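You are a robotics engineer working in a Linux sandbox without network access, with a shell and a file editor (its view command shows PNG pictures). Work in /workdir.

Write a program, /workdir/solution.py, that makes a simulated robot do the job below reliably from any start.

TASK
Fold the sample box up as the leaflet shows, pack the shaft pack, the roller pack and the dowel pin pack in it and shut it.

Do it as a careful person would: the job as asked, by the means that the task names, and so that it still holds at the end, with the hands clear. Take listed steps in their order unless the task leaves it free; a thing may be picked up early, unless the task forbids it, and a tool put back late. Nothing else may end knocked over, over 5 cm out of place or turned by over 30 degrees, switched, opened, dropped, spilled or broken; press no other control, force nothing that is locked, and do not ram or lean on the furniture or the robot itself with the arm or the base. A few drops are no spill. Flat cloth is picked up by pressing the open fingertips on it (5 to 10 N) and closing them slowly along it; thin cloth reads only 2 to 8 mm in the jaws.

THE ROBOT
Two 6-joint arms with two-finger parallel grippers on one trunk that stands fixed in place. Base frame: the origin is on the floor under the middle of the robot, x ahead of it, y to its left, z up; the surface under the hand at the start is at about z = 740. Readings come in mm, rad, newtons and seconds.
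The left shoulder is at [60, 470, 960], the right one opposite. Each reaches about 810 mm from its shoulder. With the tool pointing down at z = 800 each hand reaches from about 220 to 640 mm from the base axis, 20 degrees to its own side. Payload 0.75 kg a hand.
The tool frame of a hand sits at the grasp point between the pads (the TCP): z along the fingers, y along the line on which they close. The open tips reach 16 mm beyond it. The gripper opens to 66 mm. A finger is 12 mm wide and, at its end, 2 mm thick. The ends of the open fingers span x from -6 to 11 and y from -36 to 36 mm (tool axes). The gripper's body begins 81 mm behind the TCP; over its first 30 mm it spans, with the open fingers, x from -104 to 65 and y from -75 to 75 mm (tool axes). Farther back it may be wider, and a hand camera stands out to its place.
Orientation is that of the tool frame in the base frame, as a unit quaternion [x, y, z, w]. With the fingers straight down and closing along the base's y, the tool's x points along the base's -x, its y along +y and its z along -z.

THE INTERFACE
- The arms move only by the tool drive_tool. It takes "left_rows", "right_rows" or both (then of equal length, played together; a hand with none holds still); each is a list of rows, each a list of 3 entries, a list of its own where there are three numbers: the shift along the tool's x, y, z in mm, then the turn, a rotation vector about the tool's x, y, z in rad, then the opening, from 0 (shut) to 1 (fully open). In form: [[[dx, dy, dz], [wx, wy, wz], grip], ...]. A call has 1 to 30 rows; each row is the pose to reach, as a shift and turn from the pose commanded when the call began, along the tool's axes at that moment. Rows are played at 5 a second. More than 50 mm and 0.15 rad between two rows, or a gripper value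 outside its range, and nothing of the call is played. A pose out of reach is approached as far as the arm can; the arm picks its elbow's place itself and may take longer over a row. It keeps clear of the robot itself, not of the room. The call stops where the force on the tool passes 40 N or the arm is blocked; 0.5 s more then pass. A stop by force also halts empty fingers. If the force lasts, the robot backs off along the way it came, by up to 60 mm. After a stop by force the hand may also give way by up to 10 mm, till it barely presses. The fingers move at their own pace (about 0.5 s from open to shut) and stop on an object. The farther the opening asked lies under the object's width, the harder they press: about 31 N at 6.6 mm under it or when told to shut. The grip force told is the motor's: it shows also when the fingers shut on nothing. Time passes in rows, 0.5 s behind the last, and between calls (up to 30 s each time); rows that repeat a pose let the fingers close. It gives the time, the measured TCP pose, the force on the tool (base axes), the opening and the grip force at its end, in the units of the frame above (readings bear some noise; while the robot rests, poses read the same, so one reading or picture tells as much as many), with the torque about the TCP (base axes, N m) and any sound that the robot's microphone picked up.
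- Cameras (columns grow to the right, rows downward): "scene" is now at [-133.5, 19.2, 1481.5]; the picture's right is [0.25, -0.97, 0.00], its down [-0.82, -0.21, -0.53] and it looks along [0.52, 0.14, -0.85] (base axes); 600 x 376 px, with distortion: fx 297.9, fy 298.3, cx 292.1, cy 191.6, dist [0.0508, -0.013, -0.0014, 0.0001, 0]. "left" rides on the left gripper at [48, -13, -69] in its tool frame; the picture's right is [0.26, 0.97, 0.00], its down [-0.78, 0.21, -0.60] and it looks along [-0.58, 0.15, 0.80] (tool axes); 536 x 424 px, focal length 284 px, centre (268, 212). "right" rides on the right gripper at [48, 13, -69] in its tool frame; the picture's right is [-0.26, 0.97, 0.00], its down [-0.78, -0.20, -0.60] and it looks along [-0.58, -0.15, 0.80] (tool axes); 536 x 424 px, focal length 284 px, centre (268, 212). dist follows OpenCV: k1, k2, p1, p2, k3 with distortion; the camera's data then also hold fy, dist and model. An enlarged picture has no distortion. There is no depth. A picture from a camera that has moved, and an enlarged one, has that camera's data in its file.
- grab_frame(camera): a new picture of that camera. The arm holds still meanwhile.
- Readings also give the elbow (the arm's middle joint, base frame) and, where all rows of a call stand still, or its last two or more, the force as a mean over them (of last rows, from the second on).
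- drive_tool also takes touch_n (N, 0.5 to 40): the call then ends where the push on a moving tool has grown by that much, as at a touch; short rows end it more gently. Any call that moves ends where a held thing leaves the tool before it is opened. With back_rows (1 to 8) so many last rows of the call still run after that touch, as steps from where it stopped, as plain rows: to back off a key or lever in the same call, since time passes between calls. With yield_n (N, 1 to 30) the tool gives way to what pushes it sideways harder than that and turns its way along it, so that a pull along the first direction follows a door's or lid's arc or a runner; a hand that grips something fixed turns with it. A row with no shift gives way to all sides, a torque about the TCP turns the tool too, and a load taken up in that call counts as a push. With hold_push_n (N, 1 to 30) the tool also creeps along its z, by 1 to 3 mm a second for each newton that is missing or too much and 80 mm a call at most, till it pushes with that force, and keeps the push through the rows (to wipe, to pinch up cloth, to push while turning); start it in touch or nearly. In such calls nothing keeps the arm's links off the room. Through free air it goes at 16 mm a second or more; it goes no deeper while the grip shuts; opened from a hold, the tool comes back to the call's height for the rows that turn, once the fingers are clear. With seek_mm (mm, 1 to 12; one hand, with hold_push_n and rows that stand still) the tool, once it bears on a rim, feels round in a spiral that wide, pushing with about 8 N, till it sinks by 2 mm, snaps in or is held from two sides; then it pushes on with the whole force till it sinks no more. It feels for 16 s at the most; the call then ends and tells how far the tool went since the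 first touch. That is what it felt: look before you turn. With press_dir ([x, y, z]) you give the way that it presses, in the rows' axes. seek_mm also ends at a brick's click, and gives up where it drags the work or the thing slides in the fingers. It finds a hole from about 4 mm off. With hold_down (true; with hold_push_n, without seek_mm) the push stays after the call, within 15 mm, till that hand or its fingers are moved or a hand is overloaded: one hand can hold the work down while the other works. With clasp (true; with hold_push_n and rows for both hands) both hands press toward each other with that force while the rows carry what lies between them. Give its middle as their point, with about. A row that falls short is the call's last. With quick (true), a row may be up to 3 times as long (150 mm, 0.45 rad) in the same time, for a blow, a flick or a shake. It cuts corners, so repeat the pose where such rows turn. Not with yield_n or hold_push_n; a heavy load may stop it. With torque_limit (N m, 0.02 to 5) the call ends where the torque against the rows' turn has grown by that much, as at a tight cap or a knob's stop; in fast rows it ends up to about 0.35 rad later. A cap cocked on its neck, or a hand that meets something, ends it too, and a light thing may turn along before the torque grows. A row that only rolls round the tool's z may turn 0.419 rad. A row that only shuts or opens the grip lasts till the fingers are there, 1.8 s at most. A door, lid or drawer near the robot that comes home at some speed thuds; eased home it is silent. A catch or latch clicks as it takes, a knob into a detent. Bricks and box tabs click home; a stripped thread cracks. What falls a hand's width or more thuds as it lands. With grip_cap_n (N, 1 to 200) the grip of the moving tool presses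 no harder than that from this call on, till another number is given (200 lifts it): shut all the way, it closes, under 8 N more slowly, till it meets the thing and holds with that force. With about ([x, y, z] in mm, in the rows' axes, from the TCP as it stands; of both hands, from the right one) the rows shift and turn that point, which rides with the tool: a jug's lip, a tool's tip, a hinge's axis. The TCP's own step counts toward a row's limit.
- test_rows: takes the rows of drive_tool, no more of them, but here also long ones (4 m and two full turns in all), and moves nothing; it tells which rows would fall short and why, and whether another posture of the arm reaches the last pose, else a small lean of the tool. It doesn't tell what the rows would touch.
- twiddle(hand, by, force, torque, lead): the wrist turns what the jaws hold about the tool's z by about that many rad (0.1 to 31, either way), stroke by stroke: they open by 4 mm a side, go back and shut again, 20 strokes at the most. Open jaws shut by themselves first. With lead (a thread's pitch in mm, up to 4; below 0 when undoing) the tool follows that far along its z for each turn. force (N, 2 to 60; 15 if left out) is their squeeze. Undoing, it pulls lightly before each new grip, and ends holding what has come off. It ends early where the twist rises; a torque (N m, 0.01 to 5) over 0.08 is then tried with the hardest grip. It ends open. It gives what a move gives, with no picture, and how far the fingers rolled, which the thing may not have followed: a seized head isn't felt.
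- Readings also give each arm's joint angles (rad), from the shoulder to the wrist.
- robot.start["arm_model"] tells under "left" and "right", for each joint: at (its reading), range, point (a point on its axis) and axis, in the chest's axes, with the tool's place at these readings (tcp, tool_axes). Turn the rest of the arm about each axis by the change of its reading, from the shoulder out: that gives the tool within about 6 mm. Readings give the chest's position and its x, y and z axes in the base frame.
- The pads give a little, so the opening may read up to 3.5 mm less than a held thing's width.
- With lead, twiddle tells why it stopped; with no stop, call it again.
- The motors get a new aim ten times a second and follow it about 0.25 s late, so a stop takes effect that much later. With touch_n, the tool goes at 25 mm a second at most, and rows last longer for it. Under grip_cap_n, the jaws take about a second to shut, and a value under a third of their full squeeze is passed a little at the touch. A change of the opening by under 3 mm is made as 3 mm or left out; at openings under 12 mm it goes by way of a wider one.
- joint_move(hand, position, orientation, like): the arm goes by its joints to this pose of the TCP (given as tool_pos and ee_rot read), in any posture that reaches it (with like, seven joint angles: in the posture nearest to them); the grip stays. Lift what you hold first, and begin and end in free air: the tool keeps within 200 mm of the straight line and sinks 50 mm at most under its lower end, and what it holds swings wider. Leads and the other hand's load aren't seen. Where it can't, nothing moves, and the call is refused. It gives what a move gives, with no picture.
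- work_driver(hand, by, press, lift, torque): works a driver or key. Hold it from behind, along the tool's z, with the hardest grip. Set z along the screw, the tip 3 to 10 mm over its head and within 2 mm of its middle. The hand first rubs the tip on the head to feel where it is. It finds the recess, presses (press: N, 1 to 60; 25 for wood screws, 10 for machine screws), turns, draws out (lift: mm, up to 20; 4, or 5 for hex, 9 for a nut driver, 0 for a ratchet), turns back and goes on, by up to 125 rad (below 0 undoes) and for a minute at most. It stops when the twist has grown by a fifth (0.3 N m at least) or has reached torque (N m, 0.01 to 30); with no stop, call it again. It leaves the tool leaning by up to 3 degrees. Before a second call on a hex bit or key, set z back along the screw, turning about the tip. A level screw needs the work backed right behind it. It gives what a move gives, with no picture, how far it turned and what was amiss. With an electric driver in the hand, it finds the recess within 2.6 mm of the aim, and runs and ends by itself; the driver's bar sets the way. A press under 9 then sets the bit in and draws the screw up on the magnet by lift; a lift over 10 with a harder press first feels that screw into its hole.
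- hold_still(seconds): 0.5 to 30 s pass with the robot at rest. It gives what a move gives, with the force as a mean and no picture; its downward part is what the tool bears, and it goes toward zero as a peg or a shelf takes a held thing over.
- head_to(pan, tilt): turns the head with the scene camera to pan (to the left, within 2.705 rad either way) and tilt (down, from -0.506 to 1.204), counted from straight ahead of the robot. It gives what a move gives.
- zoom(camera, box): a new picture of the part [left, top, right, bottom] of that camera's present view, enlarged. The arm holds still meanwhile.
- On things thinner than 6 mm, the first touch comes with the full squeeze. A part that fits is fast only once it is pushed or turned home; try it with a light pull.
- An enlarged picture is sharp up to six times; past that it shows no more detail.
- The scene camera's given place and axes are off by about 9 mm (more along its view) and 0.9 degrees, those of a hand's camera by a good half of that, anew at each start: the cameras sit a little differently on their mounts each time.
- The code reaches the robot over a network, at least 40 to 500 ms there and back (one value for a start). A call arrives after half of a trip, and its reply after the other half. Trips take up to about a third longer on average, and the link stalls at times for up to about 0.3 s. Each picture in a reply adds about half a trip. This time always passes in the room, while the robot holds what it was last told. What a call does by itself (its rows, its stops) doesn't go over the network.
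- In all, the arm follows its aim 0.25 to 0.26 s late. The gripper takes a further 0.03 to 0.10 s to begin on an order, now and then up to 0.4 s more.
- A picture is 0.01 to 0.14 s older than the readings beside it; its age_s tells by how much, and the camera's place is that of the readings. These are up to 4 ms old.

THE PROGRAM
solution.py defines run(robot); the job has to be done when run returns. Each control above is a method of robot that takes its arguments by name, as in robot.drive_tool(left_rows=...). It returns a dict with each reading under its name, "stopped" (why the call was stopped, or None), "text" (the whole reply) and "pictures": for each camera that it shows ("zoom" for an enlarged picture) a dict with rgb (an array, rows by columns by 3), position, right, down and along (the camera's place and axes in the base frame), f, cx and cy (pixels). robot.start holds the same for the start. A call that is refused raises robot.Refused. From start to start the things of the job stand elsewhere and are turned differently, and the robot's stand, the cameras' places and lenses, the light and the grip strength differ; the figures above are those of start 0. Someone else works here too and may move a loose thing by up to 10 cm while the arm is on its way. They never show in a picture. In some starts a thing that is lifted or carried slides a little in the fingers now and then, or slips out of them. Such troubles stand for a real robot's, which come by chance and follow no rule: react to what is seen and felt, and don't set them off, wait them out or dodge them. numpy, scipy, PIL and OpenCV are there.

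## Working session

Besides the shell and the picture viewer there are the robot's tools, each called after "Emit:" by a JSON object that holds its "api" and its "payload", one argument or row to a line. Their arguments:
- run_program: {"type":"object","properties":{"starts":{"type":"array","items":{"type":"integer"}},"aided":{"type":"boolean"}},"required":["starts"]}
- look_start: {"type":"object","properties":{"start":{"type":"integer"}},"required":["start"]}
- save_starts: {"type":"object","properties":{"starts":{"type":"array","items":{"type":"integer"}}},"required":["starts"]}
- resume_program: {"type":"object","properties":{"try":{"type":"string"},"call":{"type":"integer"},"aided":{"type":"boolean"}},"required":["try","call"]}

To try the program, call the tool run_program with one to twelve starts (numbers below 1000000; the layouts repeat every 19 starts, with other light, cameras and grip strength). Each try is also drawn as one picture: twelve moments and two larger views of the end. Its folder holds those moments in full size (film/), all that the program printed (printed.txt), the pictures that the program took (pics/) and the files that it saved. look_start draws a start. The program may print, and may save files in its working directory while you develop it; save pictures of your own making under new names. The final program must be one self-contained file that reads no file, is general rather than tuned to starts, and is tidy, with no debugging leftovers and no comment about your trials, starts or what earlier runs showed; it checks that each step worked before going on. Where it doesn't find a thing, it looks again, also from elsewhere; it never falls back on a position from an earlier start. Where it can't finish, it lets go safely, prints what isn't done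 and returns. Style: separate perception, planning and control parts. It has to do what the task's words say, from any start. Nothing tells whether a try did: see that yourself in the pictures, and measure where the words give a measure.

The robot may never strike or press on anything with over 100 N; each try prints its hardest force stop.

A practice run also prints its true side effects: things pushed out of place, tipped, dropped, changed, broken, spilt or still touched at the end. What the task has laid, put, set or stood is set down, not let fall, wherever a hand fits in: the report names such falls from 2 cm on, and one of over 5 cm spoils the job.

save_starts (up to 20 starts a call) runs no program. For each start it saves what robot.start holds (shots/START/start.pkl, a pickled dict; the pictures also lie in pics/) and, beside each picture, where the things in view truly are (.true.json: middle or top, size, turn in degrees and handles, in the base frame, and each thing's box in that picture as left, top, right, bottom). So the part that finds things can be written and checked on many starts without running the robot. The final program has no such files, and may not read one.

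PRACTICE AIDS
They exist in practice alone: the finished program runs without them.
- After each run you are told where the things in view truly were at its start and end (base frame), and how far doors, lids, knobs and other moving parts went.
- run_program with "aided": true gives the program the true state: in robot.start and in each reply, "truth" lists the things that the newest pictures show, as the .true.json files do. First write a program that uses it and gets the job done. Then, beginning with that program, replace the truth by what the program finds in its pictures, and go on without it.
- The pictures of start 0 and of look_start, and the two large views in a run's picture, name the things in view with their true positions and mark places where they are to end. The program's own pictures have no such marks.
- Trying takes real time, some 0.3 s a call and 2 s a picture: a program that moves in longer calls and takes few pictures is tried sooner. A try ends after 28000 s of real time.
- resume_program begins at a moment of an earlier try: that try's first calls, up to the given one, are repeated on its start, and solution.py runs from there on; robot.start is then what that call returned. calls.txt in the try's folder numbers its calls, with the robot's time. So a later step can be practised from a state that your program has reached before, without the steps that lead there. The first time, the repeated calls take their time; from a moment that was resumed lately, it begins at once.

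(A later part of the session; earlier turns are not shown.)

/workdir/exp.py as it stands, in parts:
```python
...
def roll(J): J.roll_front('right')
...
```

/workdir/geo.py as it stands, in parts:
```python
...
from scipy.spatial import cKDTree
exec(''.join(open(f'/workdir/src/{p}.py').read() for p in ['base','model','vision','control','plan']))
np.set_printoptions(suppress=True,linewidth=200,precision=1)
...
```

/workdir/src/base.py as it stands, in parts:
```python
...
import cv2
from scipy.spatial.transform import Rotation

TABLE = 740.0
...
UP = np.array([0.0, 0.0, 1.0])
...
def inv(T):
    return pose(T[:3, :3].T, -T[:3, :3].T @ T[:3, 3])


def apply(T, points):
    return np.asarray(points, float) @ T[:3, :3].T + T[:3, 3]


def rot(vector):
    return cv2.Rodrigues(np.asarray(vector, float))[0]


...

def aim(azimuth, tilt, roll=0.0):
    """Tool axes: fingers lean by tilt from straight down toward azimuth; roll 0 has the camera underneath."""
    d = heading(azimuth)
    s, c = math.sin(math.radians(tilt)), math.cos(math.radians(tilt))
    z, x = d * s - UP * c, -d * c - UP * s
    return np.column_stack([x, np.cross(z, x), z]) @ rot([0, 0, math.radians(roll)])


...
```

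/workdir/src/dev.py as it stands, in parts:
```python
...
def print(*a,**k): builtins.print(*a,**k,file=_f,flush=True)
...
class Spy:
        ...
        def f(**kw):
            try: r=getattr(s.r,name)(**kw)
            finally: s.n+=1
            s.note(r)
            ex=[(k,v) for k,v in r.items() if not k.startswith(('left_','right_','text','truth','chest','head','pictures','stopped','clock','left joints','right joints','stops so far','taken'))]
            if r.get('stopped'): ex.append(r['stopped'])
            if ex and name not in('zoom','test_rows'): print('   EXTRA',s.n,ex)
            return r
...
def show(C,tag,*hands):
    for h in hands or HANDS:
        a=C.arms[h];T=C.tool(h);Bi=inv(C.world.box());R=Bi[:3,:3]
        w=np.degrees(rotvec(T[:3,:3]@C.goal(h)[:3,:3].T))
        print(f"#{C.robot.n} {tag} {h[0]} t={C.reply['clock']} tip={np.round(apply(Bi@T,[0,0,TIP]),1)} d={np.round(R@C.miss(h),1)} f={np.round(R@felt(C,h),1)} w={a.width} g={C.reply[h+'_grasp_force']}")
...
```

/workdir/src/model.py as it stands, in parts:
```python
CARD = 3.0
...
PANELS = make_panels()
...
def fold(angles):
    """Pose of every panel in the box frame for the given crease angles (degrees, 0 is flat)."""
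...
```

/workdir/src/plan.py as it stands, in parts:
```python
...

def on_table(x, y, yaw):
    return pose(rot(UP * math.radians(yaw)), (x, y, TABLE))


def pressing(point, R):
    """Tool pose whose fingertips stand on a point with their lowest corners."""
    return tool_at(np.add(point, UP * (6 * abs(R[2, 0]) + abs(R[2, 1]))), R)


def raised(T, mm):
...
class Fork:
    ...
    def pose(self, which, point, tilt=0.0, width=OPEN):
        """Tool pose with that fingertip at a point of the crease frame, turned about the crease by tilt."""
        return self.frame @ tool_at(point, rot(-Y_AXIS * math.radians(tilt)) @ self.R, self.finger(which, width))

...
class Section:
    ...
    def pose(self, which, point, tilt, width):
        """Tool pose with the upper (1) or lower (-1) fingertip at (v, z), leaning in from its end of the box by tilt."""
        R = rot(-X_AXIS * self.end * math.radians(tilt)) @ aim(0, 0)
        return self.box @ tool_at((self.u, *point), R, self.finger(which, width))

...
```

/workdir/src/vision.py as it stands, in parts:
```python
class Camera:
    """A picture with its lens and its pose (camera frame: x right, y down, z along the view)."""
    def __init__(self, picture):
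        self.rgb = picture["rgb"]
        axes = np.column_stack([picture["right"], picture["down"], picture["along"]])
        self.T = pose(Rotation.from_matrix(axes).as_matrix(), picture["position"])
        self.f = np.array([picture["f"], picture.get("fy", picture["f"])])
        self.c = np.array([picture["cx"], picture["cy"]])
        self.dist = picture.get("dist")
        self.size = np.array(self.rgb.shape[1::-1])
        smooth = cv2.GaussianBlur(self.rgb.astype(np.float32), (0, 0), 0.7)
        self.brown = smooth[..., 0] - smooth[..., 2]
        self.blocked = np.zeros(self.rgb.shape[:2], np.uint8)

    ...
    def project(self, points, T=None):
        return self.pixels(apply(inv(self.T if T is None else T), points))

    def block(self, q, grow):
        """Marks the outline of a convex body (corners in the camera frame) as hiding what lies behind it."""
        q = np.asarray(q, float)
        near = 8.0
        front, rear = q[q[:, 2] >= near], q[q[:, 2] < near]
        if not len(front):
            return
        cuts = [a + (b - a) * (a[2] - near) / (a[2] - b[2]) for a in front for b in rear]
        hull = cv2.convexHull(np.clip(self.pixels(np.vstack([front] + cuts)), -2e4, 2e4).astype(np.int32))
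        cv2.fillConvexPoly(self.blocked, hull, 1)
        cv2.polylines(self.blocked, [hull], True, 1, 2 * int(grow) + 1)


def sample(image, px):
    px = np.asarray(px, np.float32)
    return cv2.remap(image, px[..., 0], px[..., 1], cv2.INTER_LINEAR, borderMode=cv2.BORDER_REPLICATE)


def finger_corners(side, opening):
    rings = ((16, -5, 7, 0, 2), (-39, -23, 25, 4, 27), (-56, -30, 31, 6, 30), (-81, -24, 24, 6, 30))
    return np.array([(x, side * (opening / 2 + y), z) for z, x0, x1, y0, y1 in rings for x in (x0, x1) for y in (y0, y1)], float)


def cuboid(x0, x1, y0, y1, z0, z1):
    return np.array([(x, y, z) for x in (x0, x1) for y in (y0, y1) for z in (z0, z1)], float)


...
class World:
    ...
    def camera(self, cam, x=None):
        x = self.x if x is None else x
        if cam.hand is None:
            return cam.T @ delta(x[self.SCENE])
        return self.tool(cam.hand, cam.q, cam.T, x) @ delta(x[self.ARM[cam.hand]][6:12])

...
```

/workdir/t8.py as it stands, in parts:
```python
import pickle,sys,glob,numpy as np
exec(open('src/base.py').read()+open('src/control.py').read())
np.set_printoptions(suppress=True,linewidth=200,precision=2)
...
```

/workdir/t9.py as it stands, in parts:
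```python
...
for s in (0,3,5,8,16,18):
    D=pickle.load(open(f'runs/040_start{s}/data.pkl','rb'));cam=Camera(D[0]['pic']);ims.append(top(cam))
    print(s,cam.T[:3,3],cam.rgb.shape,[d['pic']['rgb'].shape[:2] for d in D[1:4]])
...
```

View /workdir/m.png

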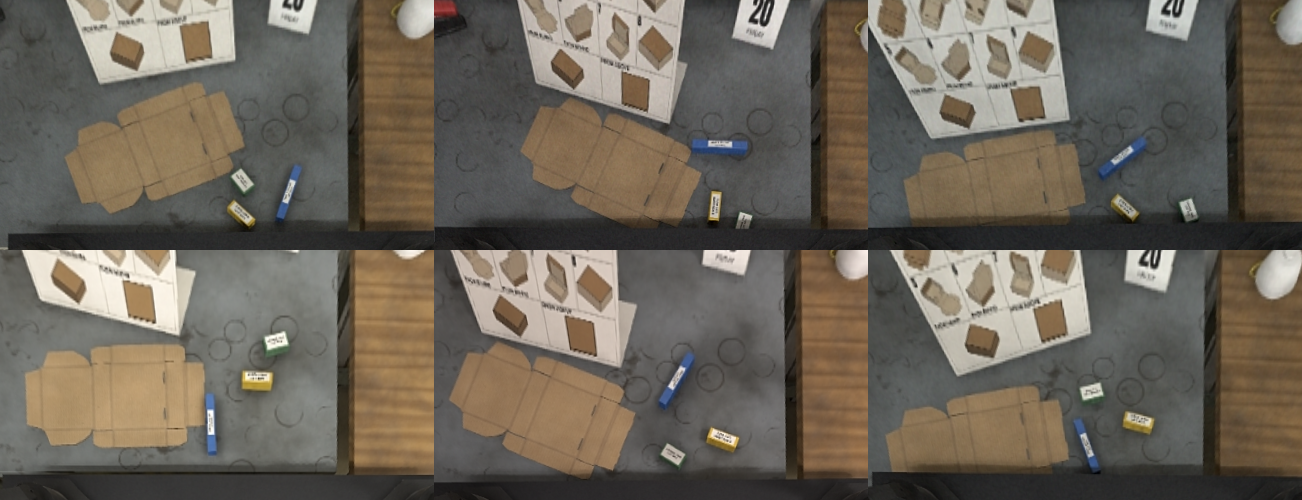

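```bash
cd /workdir && cat > t10.py <<'EOF'
from geo import *
import pickle,glob
from PIL import Image
ims=[]
H=np.zeros((100,180))
for s in (0,3,5,8,16,18):
    D=pickle.load(open(f'runs/040_start{s}/data.pkl','rb'))
    for k,d in enumerate(D[1:]):
        rgb=cv2.GaussianBlur(d['pic']['rgb'],(0,0),1).astype(np.float32)/255
        hsv=cv2.cvtColor(rgb,cv2.COLOR_RGB2HSV)
        g=(hsv[...,1]<0.25)&(hsv[...,2]>0.2);wb=np.median(rgb[g]/rgb[g].mean(1,keepdims=True),0)
        hsv=cv2.cvtColor(rgb/wb,cv2.COLOR_RGB2HSV);m=hsv[...,2]>0.12
        H+=np.histogram2d(hsv[...,1][m],hsv[...,0][m],bins=(100,180),range=((0,1),(0,360)))[0]
        if k in(0,3): print(s,d['name'],np.round(wb*100),np.round(np.median(rgb[g],0)*255))
    ims+= [cv2.resize(D[i]['pic']['rgb'],(268,212)) for i in (4,5,-3,-2,-1)] if s in(0,5,8) else []
h=cv2.applyColorMap(np.clip(np.log1p(H)*22,0,255).astype(np.uint8),cv2.COLORMAP_JET);h=cv2.resize(h[::-1],(1340,400),interpolation=cv2.INTER_NEAREST)
for a in range(0,360,20): cv2.putText(h,str(a),(int(a/360*1340),12),0,0.4,(255,255,255));cv2.line(h,(int(a/360*1340),0),(int(a/360*1340),400),(90,90,90))
for a in range(0,10,2): cv2.line(h,(0,a*40),(1340,a*40),(90,90,90))
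cv2.imwrite('m.png',np.vstack([h]+[np.hstack(ims[i:i+5])[:,:,::-1] for i in (0,5,10)]))
EOF
python3 t10.py
```

```text
0 scene [100. 102.  98.] [77. 80. 77.]
0 right [101. 101.  97.] [97. 98. 95.]
3 scene [100. 100.  99.] [78. 79. 78.]
3 right [ 99. 102.  99.] [86. 89. 87.]
5 scene [ 99. 102. 100.] [87. 92. 91.]
5 right [ 99. 101. 100.] [86. 87. 87.]
8 scene [101. 102.  97.] [100. 101.  96.]
8 right [100. 102.  98.] [120. 124. 120.]
16 scene [103. 100.  97.] [86. 84. 83.]
16 right [ 98. 100. 101.] [ 96.  99. 101.]
18 scene [101. 102.  97.] [96. 99. 96.]
18 right [104. 102.  94.] [97. 97. 90.]
```

View /workdir/m.png

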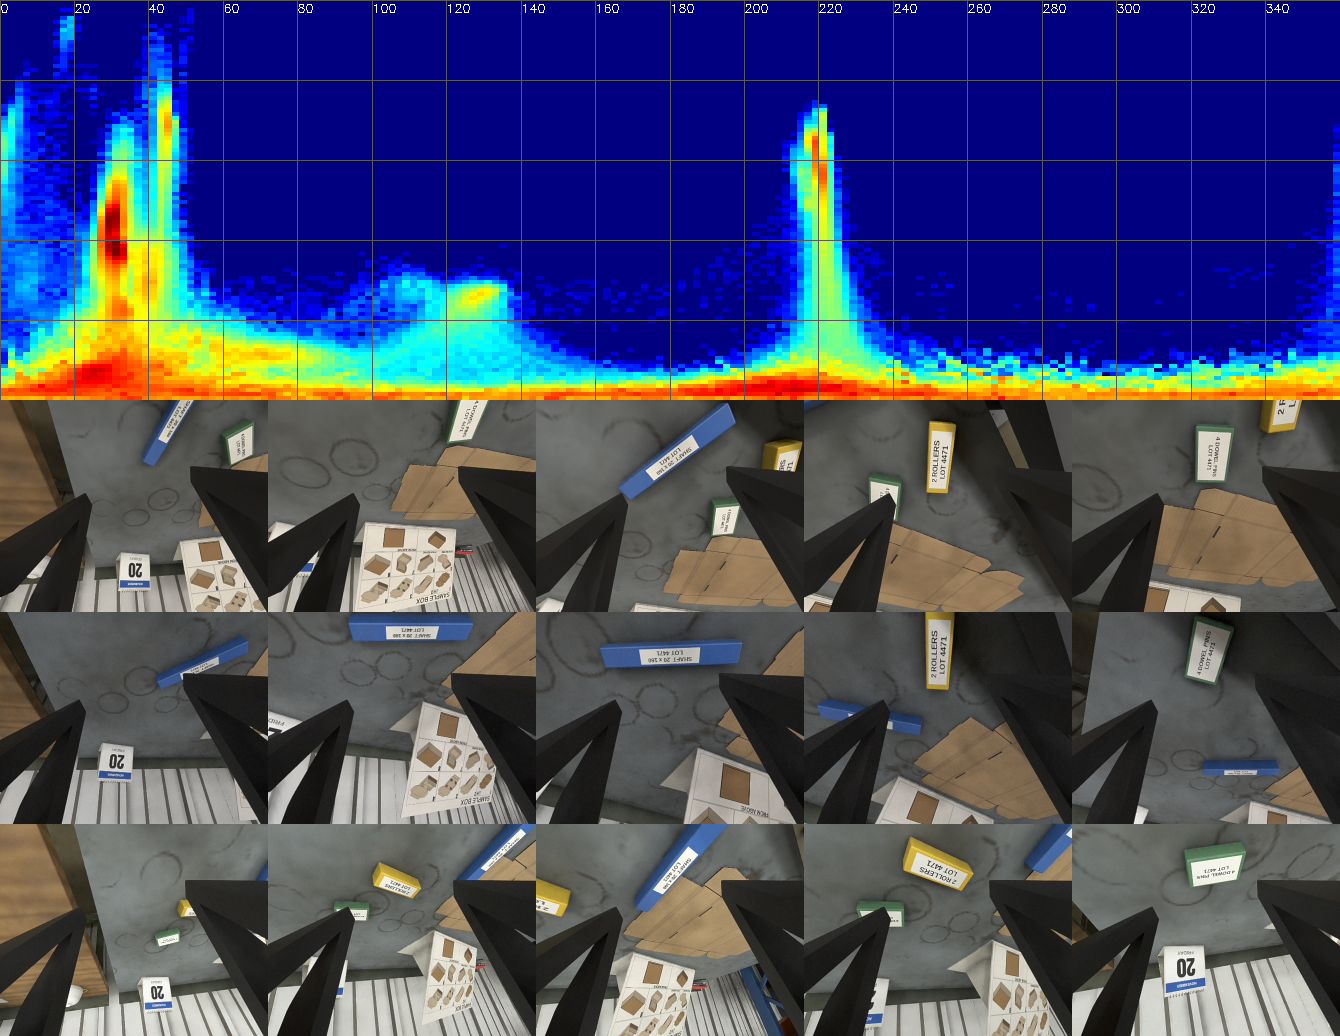

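```bash
cd /workdir && cat > src/survey.py <<'EOF'


class TopView:
    """A picture laid onto the table: rows run along x, columns along y."""

    PITCH, ORIGIN = 4.0, np.array([120.0, -640.0])

    def __init__(self, cam, T):
        self.eye = T[:3, 3]
        x, y = np.meshgrid(np.arange(self.ORIGIN[0], 880, self.PITCH), np.arange(self.ORIGIN[1], 800, self.PITCH), indexing="ij")
        px = cam.project(np.stack([x, y, np.full_like(x, TABLE)], -1), T)
        self.x, self.y = x, y
        self.seen = (px > 0).all(-1) & (px < cam.size - 1).all(-1) & (sample(cam.blocked, px) == 0)
        self.rgb = sample(cam.balanced(), px)
        self.value = self.rgb.max(-1)
        self.grey = self.rgb.min(-1) > 0.8 * self.value
        self.table_value = np.median(self.value[self.seen & self.grey & (x < 600) & (np.abs(y) < 400)])

    def shadow(self, points):
        """Where points hide the table from the camera."""
        return (self.eye + (points - self.eye) * (TABLE - self.eye[2]) / (points[:, 2:] - self.eye[2]))[:, :2]

    def find_box(self, angles, near, yaws):
        """Slides the outline of the box, folded as given, over the card-coloured area. Gives its pose and a score up to 1."""
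        card = np.clip(((self.rgb[..., 0] - self.rgb[..., 2]) / (self.value + 8) - 0.2) * 10, -1, 1) * self.seen
        frames, half, best = fold(angles), 96, (None, -1.0)
        for yaw in yaws:
            shape = np.zeros((2 * half + 1, 2 * half + 1), np.uint8)
            for name, panel in PANELS.items():
                corners = apply(on_table(*near, yaw) @ frames[name], np.pad(panel.outline, ((0, 0), (0, 1)), constant_values=CARD))
                cv2.fillConvexPoly(shape, np.round((self.shadow(corners) - near)[:, ::-1] / self.PITCH + half).astype(np.int32), 1)
            ring = cv2.dilate(shape, np.ones((13, 13))) - shape
            score = cv2.filter2D(card.astype(np.float32), -1, shape / shape.sum() - ring / ring.sum(), borderType=cv2.BORDER_CONSTANT) / 2
            k = np.unravel_index(score.argmax(), score.shape)
            if score[k] > best[1]:
                best = on_table(self.x[k], self.y[k], yaw), float(score[k])
        return best

    def find_leaflet(self):
        """The ends of the foot of the big white sheet that stands behind the work, or None."""
        white = (self.seen & self.grey & (self.value > 1.45 * self.table_value)).astype(np.uint8)
        white = cv2.morphologyEx(cv2.morphologyEx(white, cv2.MORPH_CLOSE, np.ones((3, 3))), cv2.MORPH_OPEN, np.ones((3, 3)))
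        count, labels, stats, _ = cv2.connectedComponentsWithStats(white)
        big = [k for k in range(1, count) if stats[k, cv2.CC_STAT_WIDTH] * self.PITCH > 250]
        if not big:
            return None
        sheet = labels == max(big, key=lambda k: stats[k, cv2.CC_STAT_AREA])
        hull = cv2.convexHull(np.column_stack([self.x[sheet], self.y[sheet]]).astype(np.float32))
        hull = cv2.approxPolyDP(hull, 7, True)[:, 0].astype(float)
        edges = zip(hull, np.roll(hull, -1, 0))
        return np.array(max(edges, key=lambda e: (e[0][1] - e[1][1]) ** 3 / np.sum((e[0] - e[1]) ** 2)))

    def find_table_end(self):
        """The y at which the table ends on the right."""
        band = (self.x[:, 0] > 280) & (self.x[:, 0] < 700)
        plain = (self.grey & (self.value > 0.62 * self.table_value))[band].sum(0) / np.maximum(self.seen[band].sum(0), 1)
        y = self.y[0]
        off = (y < -200) & (plain < 0.35)
        return float(y[off].max()) if off.any() else float(y[0])


PACKS = {"shaft pack": (164.0, 24.0, 24.0), "roller pack": (86.0, 30.0, 28.0), "dowel pin pack": (70.0, 44.0, 20.0)}


def pack_colour(name, rgb):
    """Which pixels have this pack's colour: the shaft's is blue, the rollers' yellow and the dowel pins' green."""
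    r, g, b = np.moveaxis(rgb, -1, 0)
    if name == "shaft pack":
        return b - np.maximum(r, g) > 0.18 * b + 3
    if name == "roller pack":
        return (g - b > 0.36 * r + 3) & (r > g)
    return g - np.maximum(r, b) > 0.08 * g + 2


class Pack:
    """A pack as it lies: the pose of the middle of its underside (x along its length), and its length, width and height."""

    def __init__(self, pose, size, match=1.0, seen=1.0):
        self.pose, self.size, self.match, self.seen = pose, np.array(size), match, seen

    def corners(self):
        length, width, height = self.size
        return apply(self.pose, cuboid(-length / 2, length / 2, -width / 2, width / 2, 0, height))

    def distance(self, points):
        q = np.abs(apply(inv(self.pose), points) - UP * self.size[2] / 2) - self.size / 2
        return np.linalg.norm(np.maximum(q, 0), axis=-1) + np.minimum(q.max(-1), 0)


def find_pack(cam, T, name, floor):
    """Fits the pack's outline to the patches of its colour. floor(x, y) gives the height of what it would lie on."""
    length, width, height = PACKS[name]
    colour = (pack_colour(name, cam.balanced()) & (cam.blocked == 0)).astype(np.uint8)
    colour = cv2.morphologyEx(colour, cv2.MORPH_OPEN, np.ones((2, 2)))
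    count, labels = cv2.connectedComponents(cv2.dilate(colour, np.ones((9, 9))))
    found = []
    for k in 1 + np.argsort(-np.bincount((labels * colour).ravel(), minlength=count)[1:])[:4]:
        hull = cv2.convexHull(np.argwhere((labels == k) & (colour > 0))[:, ::-1].astype(np.int32))
        spots = cam.on_level(hull[:, 0], T, TABLE + height / 2)
        centre, sides, angle = cv2.minAreaRect(spots[:, :2].astype(np.float32))
        if not (150 < centre[0] < 800 and abs(centre[1]) < 700 and 0.4 * length < max(sides) < length + 70):
            continue
        patch = cv2.fillConvexPoly(np.zeros_like(colour), hull, 1)
        start = (*centre, angle + 90 * (sides[1] > sides[0]))
        for size, favour in (((length, width, height), 0.06), ((length, height, width), 0.0))[:1 + (width != height)]:
            pack = fit_pack(cam, T, patch, size, start, floor(*centre))
            found.append((pack.match * min(pack.seen + 0.3, 1) + favour, pack))
    best = max(found, key=lambda f: f[0], default=(0, None))[1]
    return best if best and best.match > 0.6 else None


def fit_pack(cam, T, patch, size, start, level):
    x, y, w, h = cv2.boundingRect(patch)
    rim = max(w, h) // 2 + 10
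    window = np.s_[y:y + h + 2 * rim, x:x + w + 2 * rim]
    weight = np.pad((2.0 * patch - 1) * (cam.blocked == 0), rim)[window].astype(np.float32)

    def lying(p):
        return Pack(pose(rot(UP * math.radians(p[2])), (p[0], p[1], level)), size)

    def outline(p):
        px = np.clip(cam.project(lying(p).corners(), T) - (x - rim, y - rim), -3000, 3000)
        return cv2.fillConvexPoly(np.zeros(weight.shape, np.uint8), cv2.convexHull((px * 16).astype(np.int32)), 255, cv2.LINE_AA, 4)

    def cost(p):
        return -float(outline(p).ravel() @ weight.ravel())

    tries = [minimize(cost, p, method="Nelder-Mead", options=dict(initial_simplex=np.vstack([p, p + np.diag([6.0, 6.0, 10.0])]), xatol=0.2, fatol=1e9))
             for p in (np.add(start, (0, 0, a)) for a in (0, -25, 25))]
    best = min(tries, key=lambda t: t.fun).x
    pack, inside = lying(best), outline(best) > 127
    pack.match = (inside & (weight > 0)).sum() / ((inside & (weight < 0)) | (weight > 0)).sum()
    pack.seen = (inside & (weight != 0)).sum() / max(inside.sum(), 1)
    return pack
EOF
python3 - <<'EOF'
s=open('src/base.py').read()
s=s.replace("from scipy.spatial.transform import Rotation","from scipy.optimize import minimize\nfrom scipy.spatial.transform import Rotation")
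s=s.replace('''def aim(''','''def on_table(x, y, yaw):
    return pose(rot(UP * math.radians(yaw)), (x, y, TABLE))


def yaw_of(T):
    return math.degrees(math.atan2(T[1, 0], T[0, 0]))


def aim(''',1)
open('src/base.py','w').write(s)
s=open('src/plan.py').read()
s=s.replace('''def on_table(x, y, yaw):
    return pose(rot(UP * math.radians(yaw)), (x, y, TABLE))


''','')
open('src/plan.py','w').write(s)
s=open('src/vision.py').read()
s=s.replace('''        smooth = cv2.GaussianBlur(self.rgb.astype(np.float32), (0, 0), 0.7)
        self.brown = smooth[..., 0] - smooth[..., 2]
''','''        self.smooth = cv2.GaussianBlur(self.rgb.astype(np.float32), (0, 0), 0.7)
        self.brown = self.smooth[..., 0] - self.smooth[..., 2]
''')
s=s.replace('''    def block(self''','''    def on_level(self, px, T, z):
        """The points at height z that these pixels show."""
        K = np.array([[self.f[0], 0, self.c[0] - 0.5], [0, self.f[1], self.c[1] - 0.5], [0, 0, 1]])
        n = cv2.undistortPoints(np.asarray(px, float)[:, None], K, None if self.dist is None else np.array(self.dist, float))[:, 0]
        rays = np.pad(n, ((0, 0), (0, 1)), constant_values=1) @ T[:3, :3].T
        return T[:3, 3] + rays * (z - T[2, 3]) / np.minimum(rays[:, 2:], -0.05)

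    def balanced(self):
        """The picture without its colour cast."""
        few = self.smooth[::4, ::4]
        grey = few[(few.min(-1) > 0.8 * few.max(-1)) & (few.max(-1) > 45)]
        return self.smooth / np.median(grey / grey.mean(1, keepdims=True), 0) if len(grey) > 300 else self.smooth

    def block(self''',1)
open('src/vision.py','w').write(s)
s=open('mk').read().replace("'vision','control'","'vision','survey','control'");open('mk','w').write(s)
s=open('geo.py').read().replace("'vision','control'","'vision','survey','control'");open('geo.py','w').write(s)
EOF
cat > t11.py <<'EOF'
from geo import *
import pickle,time,json
def err(p,t): return np.round([*(p.pose[:2,3]-t['centre'][:2]),(yaw_of(p.pose)-t['yaw']+90)%180-90]).astype(int).tolist(),round(p.match,2),round(p.seen,2),'' if p.size[2]==t['size'][2] else 'SIDE'
def plate(cam): cam.block(apply(inv(cam.T),cuboid(-60,142,-600,600,890,915)),3)
for s in (0,3,5,8,16,18):
    D=pickle.load(open(f'runs/040_start{s}/data.pkl','rb'));cam=Camera(D[0]['pic']);plate(cam);tr=D[0]['truth']
    t=time.time();V=TopView(cam,cam.T);B,sc=V.find_box({},np.array([400.,150]),range(-180,180,3));b=tr['sample box']
    print(s,'box',B[:2,3]-b['centre'][:2],round(yaw_of(B)-b['yaw']),round(sc,2),'leaf',V.find_leaflet().ravel(),'end',V.find_table_end(),round(time.time()-t,2), 'axes same',np.allclose(D[1]['pic']['along'],D[0]['pic']['along'],atol=1e-3))
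    for d in [D[0],D[1],D[3]]+D[-3:]:
        cam=Camera(d['pic'])
        if d['name']=='scene': plate(cam)
        else:
            for side in(1,-1): cam.block(apply(inv(cam.T)@d['read']['right'],finger_corners(side,66)),10)
        t=time.time();P={n:find_pack(cam,cam.T,n,lambda x,y:TABLE) for n in PACKS}
        print('   ',d['name'],d['box'],*[(n[:3],*err(p,tr[n])) for n,p in P.items() if p],round(time.time()-t,1))
EOF
python3 t11.py 2>&1 | sed "s/np.float64//g; s/'//g; s/, /,/g"
```

```text
0 box [-21.  -5.] 0 0.93 leaf [652. 400. 724.  -4.] end -348.0 0.63 axes same True
    scene None (dow,[-39,0,15],(0.61),(1.0),SIDE) 0.1
    scene [150,60,450,248] (sha,[-21,3,1],(0.95),(0.97),) (rol,[-32,14,-31],(0.72),(0.54),) (dow,[-19,1,-1],(0.9),(1.0),) 0.1
    scene [280,80,480,205] (sha,[-20,4,1],(0.97),(0.61),) (dow,[-18,1,-1],(0.92),(1.0),) 0.1
    right None (sha,[6,10,1],(0.97),(1.0),) (rol,[-28,11,78],(0.91),(0.34),) (dow,[11,16,1],(0.97),(0.63),) 0.1
    right None (rol,[4,14,-1],(0.92),(1.0),) (dow,[13,12,0],(0.93),(0.36),) 0.1
    right None (rol,[3,12,0],(0.97),(0.52),) (dow,[4,13,0],(0.94),(1.0),) 0.1
3 box [-9.  9.] 0 0.84 leaf [652. 392. 536.  -4.] end -432.0 0.58 axes same True
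    scene None (sha,[-16,12,1],(0.91),(1.0),) 0.0
    scene [150,60,450,248] (sha,[-13,13,0],(0.93),(1.0),) (rol,[-12,12,-1],(0.94),(0.88),) (dow,[-10,14,-1],(0.97),(0.4),) 0.1
    scene [280,80,480,205] (sha,[-12,14,0],(0.92),(1.0),) 0.0
    right None (sha,[17,-23,-4],(0.84),(0.51),) 0.1
    right None (sha,[3,20,-3],(0.98),(0.83),) 0.0
    right None (sha,[-6,12,-4],(0.94),(0.43),) (rol,[-5,23,-2],(0.95),(1.0),) 0.1
5 box [ 4. 15.] -1 0.69 leaf [488. 512. 544. 100.] end -380.0 0.61 axes same True
    scene None (sha,[1,14,1],(0.93),(1.0),) (rol,[-34,-9,15],(0.61),(0.31),) 0.1
    scene [150,60,450,248] (sha,[3,16,2],(0.96),(1.0),) (rol,[2,15,-4],(0.9),(0.92),) (dow,[-6,39,-31],(0.76),(0.73),SIDE) 0.1
    scene [280,80,480,205] (sha,[4,17,1],(0.94),(1.0),) (dow,[14,35,-87],(0.91),(0.15),) 0.0
    right None (sha,[-8,0,-1],(0.96),(1.0),) 0.0
    right None (sha,[23,-56,-1],(0.61),(0.45),) (rol,[-8,-4,-1],(0.96),(0.99),) 0.1
    right None (sha,[1,-2,-4],(0.94),(1.0),) (dow,[-9,-1,-1],(0.95),(1.0),) 0.1
8 box [ 8. -2.] -2 0.9 leaf [748. 568. 652. 164.] end -316.0 0.58 axes same True
    scene None (dow,[4,-11,0],(0.6),(1.0),) 0.1
    scene [150,60,450,248] (sha,[6,-7,0],(0.98),(1.0),) (rol,[5,-8,0],(0.89),(1.0),) (dow,[8,-10,0],(0.94),(1.0),) 0.1
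    scene [280,80,480,205] (rol,[7,-8,0],(0.93),(1.0),) (dow,[10,-9,0],(0.97),(1.0),) 0.1
    right None (sha,[-2,2,10],(0.97),(0.77),) (rol,[22,19,6],(0.86),(0.55),) 0.1
    right None (rol,[-2,0,6],(0.92),(1.0),) (dow,[12,13,10],(0.95),(0.61),) 0.1
    right None (dow,[-10,6,9],(0.95),(1.0),) 0.1
16 box [-11.   7.] 1 0.85 leaf [656. 556. 552. 156.] end -356.0 0.67 axes same True
    scene None (sha,[-9,-1,1],(0.94),(1.0),) (rol,[-13,-2,2],(0.65),(1.0),) (dow,[-39,-2,28],(0.67),(0.73),) 0.1
    scene [150,60,450,248] (sha,[-8,1,1],(0.98),(1.0),) (rol,[-9,-2,2],(0.9),(1.0),) (dow,[-11,0,0],(0.95),(1.0),) 0.1
    scene [280,80,480,205] (sha,[-7,2,1],(0.99),(1.0),) (rol,[-9,-2,-1],(0.95),(0.98),) (dow,[-15,18,-90],(0.98),(0.24),) 0.1
    right None (sha,[6,-5,5],(0.98),(0.99),) 0.0
    right None (sha,[3,2,5],(0.95),(1.0),) (rol,[8,-7,2],(0.95),(1.0),) (dow,[2,-11,5],(0.97),(0.25),) 0.1
    right None (rol,[53,10,86],(0.82),(0.37),) (dow,[9,-5,3],(0.98),(1.0),) 0.1
18 box [ 8. -5.] -2 0.66 leaf [528. 436. 652.  36.] end -312.0 0.63 axes same True
    scene None 0.1
    scene [150,60,450,248] (sha,[2,-7,0],(0.97),(0.91),) (rol,[-1,-7,-3],(0.85),(1.0),) (dow,[0,-9,-2],(0.87),(1.0),) 0.1
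    scene [280,80,480,205] (rol,[2,-7,-2],(0.92),(1.0),) (dow,[2,-8,-2],(0.67),(0.79),) 0.1
    right None (sha,[11,-4,0],(0.94),(0.79),) (dow,[21,-5,1],(0.97),(0.38),) 0.1
    right None (sha,[-27,-22,1],(0.82),(0.27),) (rol,[8,-8,1],(0.96),(1.0),) (dow,[5,-6,2],(0.92),(1.0),) 0.1
    right None (dow,[-2,-4,2],(0.98),(1.0),) 0.0
```

```bash
cd /workdir; ./lg 37 | cut -c1-200 | sed -E 's/earB[LR]=[-0-9~]+ ?//g' | head -40; ./lg 39 t | head -8 | cut -c1-150; ./lg 29 t | grep -A3 "drag" | cut -c1-150 | head -16; ./lg 35 | grep -A1 "^#.*\(curl\|knee\)" | sed -E 's/(ear[BF][LR]|side[LR])=[-0-9~]+ ?//g' | cut -c1-140
```

```text
#211 roll r t=330.7 tip=[ 27.4 -64.6  65.8] d=[ 2.4 -4.7 -0.7] f=[ 0.8  2.9 -0.2] w=66.1 g=0.1
   peek [399.0, 53.0, 741.0] -2.0 0 inner=86 top=9 front=77 sideL=86 sideR=84
#213 roll r t=335.0 tip=[ 28.  -70.2  28. ] d=[3.  5.1 8.3] f=[-1.9 -2.6 -4.7] w=18.0 g=9.4
   peek [399.0, 53.0, 741.0] -2.0 0 inner=129 top=29 sideR=88 sideL=88
#215 squeezed r t=337.2 tip=[ 26.6 -73.4  26.5] d=[ 1.6  6.6 13. ] f=[-1.1 -2.  -5.8] w=12.8 g=15.1
   peek [398.0, 52.0, 741.0] -2.0 0 inner=126 top=44 sideR=88 sideL=88
#217 eased r t=338.7 tip=[ 26.8 -73.9  25.6] d=[ 1.8  6.1 12.1] f=[-1.6 -2.6 -4.5] w=11.3 g=10.7
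   peek [398.0, 52.0, 741.0] -2.0 0 inner=124 top=49 sideR=88 sideL=88
== checkpoint roll call 218 t=338.7
#219 free r t=341.1 tip=[ 26.6 -74.7  25.2] d=[ 1.6  5.3 11.7] f=[-1.6 -2.4 -4. ] w=10.4 g=8.5
   peek [398.0, 52.0, 742.0] -2.0 0 inner=122 top=53 sideR=88 sideL=88
#223 press l t=347.2 tip=[-72.2 -72.   57.5] d=[-0.2  1.3  0.5] f=[ -1.2   2.1 -10.2] w=0.0 g=16.6
#223 press r t=347.2 tip=[ 26.6 -75.9  24.2] d=[ 1.6  4.1 10.7] f=[-1.5 -2.2 -3.4] w=9.0 g=5.2
   peek [398.0, 52.0, 742.0] -2.0 0 inner=120 top=60 sideL=89 sideR=88 
#225 press l t=348.9 tip=[-72.4 -71.7  56.5] d=[-0.4  1.5 -0.5] f=[ -1.4   2.3 -21.5] w=0.0 g=17.0
#225 press r t=348.9 tip=[ 26.7 -76.8  23.2] d=[1.7 3.2 9.7] f=[-1.9 -2.6 -1.9] w=9.0 g=6.4
   peek [399.0, 51.0, 742.0] -3.0 0 inner=110 top=70 sideL=89 sideR=88 
   EXTRA 227 [('heard', 'click, click')]
#227 opened l t=350.5 tip=[-72.2 -71.1  55.3] d=[-0.2  2.1 -1.7] f=[ -1.5   2.5 -21.4] w=0.0 g=16.8
#227 opened r t=350.5 tip=[ 26.5 -79.1  21.6] d=[1.5 0.9 8.1] f=[-1.6 -2.  -0.3] w=24.1 g=0.1
   peek [399.0, 51.0, 741.0] -3.0 0 inner=100 top=79 sideL=89 sideR=89 
   peek [399.0, 51.0, 742.0] -3.0 0 inner=100 top=79 sideL=89 sideR=89 
  #233  left s=0.85 n=43 z=11 [397.2  47.7] -2.9 inner=8 sideR=83 earFR=88~5 sideL=83 earFL=90 | T [399.0, 51.0, 742.0] -3.0 0 inner=100 top=79 sideR=89 sideL=8
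   peek [399.0, 51.0, 742.0] -3.0 0 top=79 inner=100 sideR=89 sideL=89
== checkpoint seat call 235 t=357.8
#271 top r t=416.4 tip=[  0.2 -77.7  57.7] d=[ 0.2 -0.7  0.7] f=[ -0.5  -0.2 -11.8] w=0.0 g=16.6
   peek [405.0, -40.0, 741.0] 0.0 0 top=74 flap=20 back=20
#273 top r t=418.1 tip=[  0.1 -77.7  57.6] d=[ 0.1 -0.7  0.6] f=[ -0.5  -0.2 -21.8] w=0.0 g=16.5
   peek [405.0, -40.0, 742.0] 0.0 0 top=74 flap=20 back=20
#275 top r t=419.9 tip=[ -0.2 -78.2  57.1] d=[-0.2 -1.2  0.1] f=[ -1.   -0.8 -30.6] w=0.0 g=17.0
   peek [405.0, -40.0, 743.0] 0.0 1 top=80 flap=20 back=20
#280 press r t=427.9 tip=[ -1.  102.    8.4] d=[-1.  -0.   1.6] f=[  0.2   0.4 -16.4] w=2.0 g=0.2
  #281  left s=0.49 n=79 z=2 [400.7 -42. ] -0.3 top=79 flap=19 | T [404.0, -35.0, 773.0] 0.0 23 back=23 top=79 
#82 dragged l t=119.6 tip=[ 76.9 179.1   3.2] d=[-0.2  5.   0.2] a=[0.5 0.1 0.7] F=[-7.  5.  9.] f=[ 2.  -1.6 -5.2] w=65.5 g=0.1
#82 dragged r t=119.6 tip=[ 78.9 -75.5   7.9] d=[-2.1  2.9  1.1] a=[ 0.   1.1 -0.9] F=[-7. -3.  9.] f=[ 1.9  0.1 -6. ] w=66.1 g=0.0
#86 drag end l t=123.8 tip=[ 77.9 178.1   3. ] d=[-0.5  1.1  0. ] a=[0.5 0.2 0.5] F=[ 4. -3.  9.] f=[ 2.8 -1.8 -9.6] w=65.8 g=0.1
#86 drag end r t=123.8 tip=[ 79.4 -76.2   7.9] d=[0.  0.3 1.1] a=[ 0.3  1.3 -1.2] F=[ 2. -1. 10.] f=[ 0.6  0.9 -8. ] w=66.1 g=0.1
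  #89  right s=0.71 n=137 z=8 [395.   45.4] -2.5 | T [397.0, 52.0, 742.0] -2.0 0 
  #91  left s=0.78 n=162 z=12 [395.7  47. ] -2.6 | T [397.0, 52.0, 742.0] -2.0 0 
== checkpoint drag2 call 91 t=128.6
  lift sideL [-8.61 -1.26  1.5 ] 62.3
  lifted 56.8
  #103  left s=0.76 n=152 z=1 [395.2  48.5] -2.6 | T [397.0, 53.0, 742.0] -2.0 0 
#194 curl r t=307.3 tip=[  1.  -95.8  95.8] d=[ 1.  -2.7 -0.3] f=[ 2.5  4.7 -1.7] w=66.1 g=0.1
   peek [398.0, 53.0, 741.0] -2.0 0 inner=18 top=7 front=52 
--
#199 knee r t=313.6 tip=[  -3.  -180.6   47.5] d=[-3.  -3.2 -0.3] f=[ 2.6  4.1 -1.7] w=2.9 g=0.0
   peek [398.0, 53.0, 741.0] -2.0 0 inner=12 top=2 front=24 
#201 knee r t=315.6 tip=[  -0.3 -147.9   44. ] d=[-0.3 -1.2  4.4] f=[ 2.1  3.8 -4.4] w=3.2 g=0.0
   peek [399.0, 53.0, 741.0] -2.0 0 inner=81 top=9 
#203 knee r t=318.1 tip=[   0.7 -108.2   10.4] d=[ 0.7 -0.4  3.1] f=[ 1.2  2.3 -4.7] w=3.2 g=0.1
   peek [399.0, 53.0, 741.0] -2.0 0 inner=155 top=16 
#205 knee r t=319.7 tip=[   0.3 -108.     6.5] d=[ 0.3 -0.2 -0.7] f=[-3.5 -4.8 -1.1] w=5.2 g=2.9
   peek [399.0, 53.0, 741.0] -2.0 0 inner=155 top=25 
```

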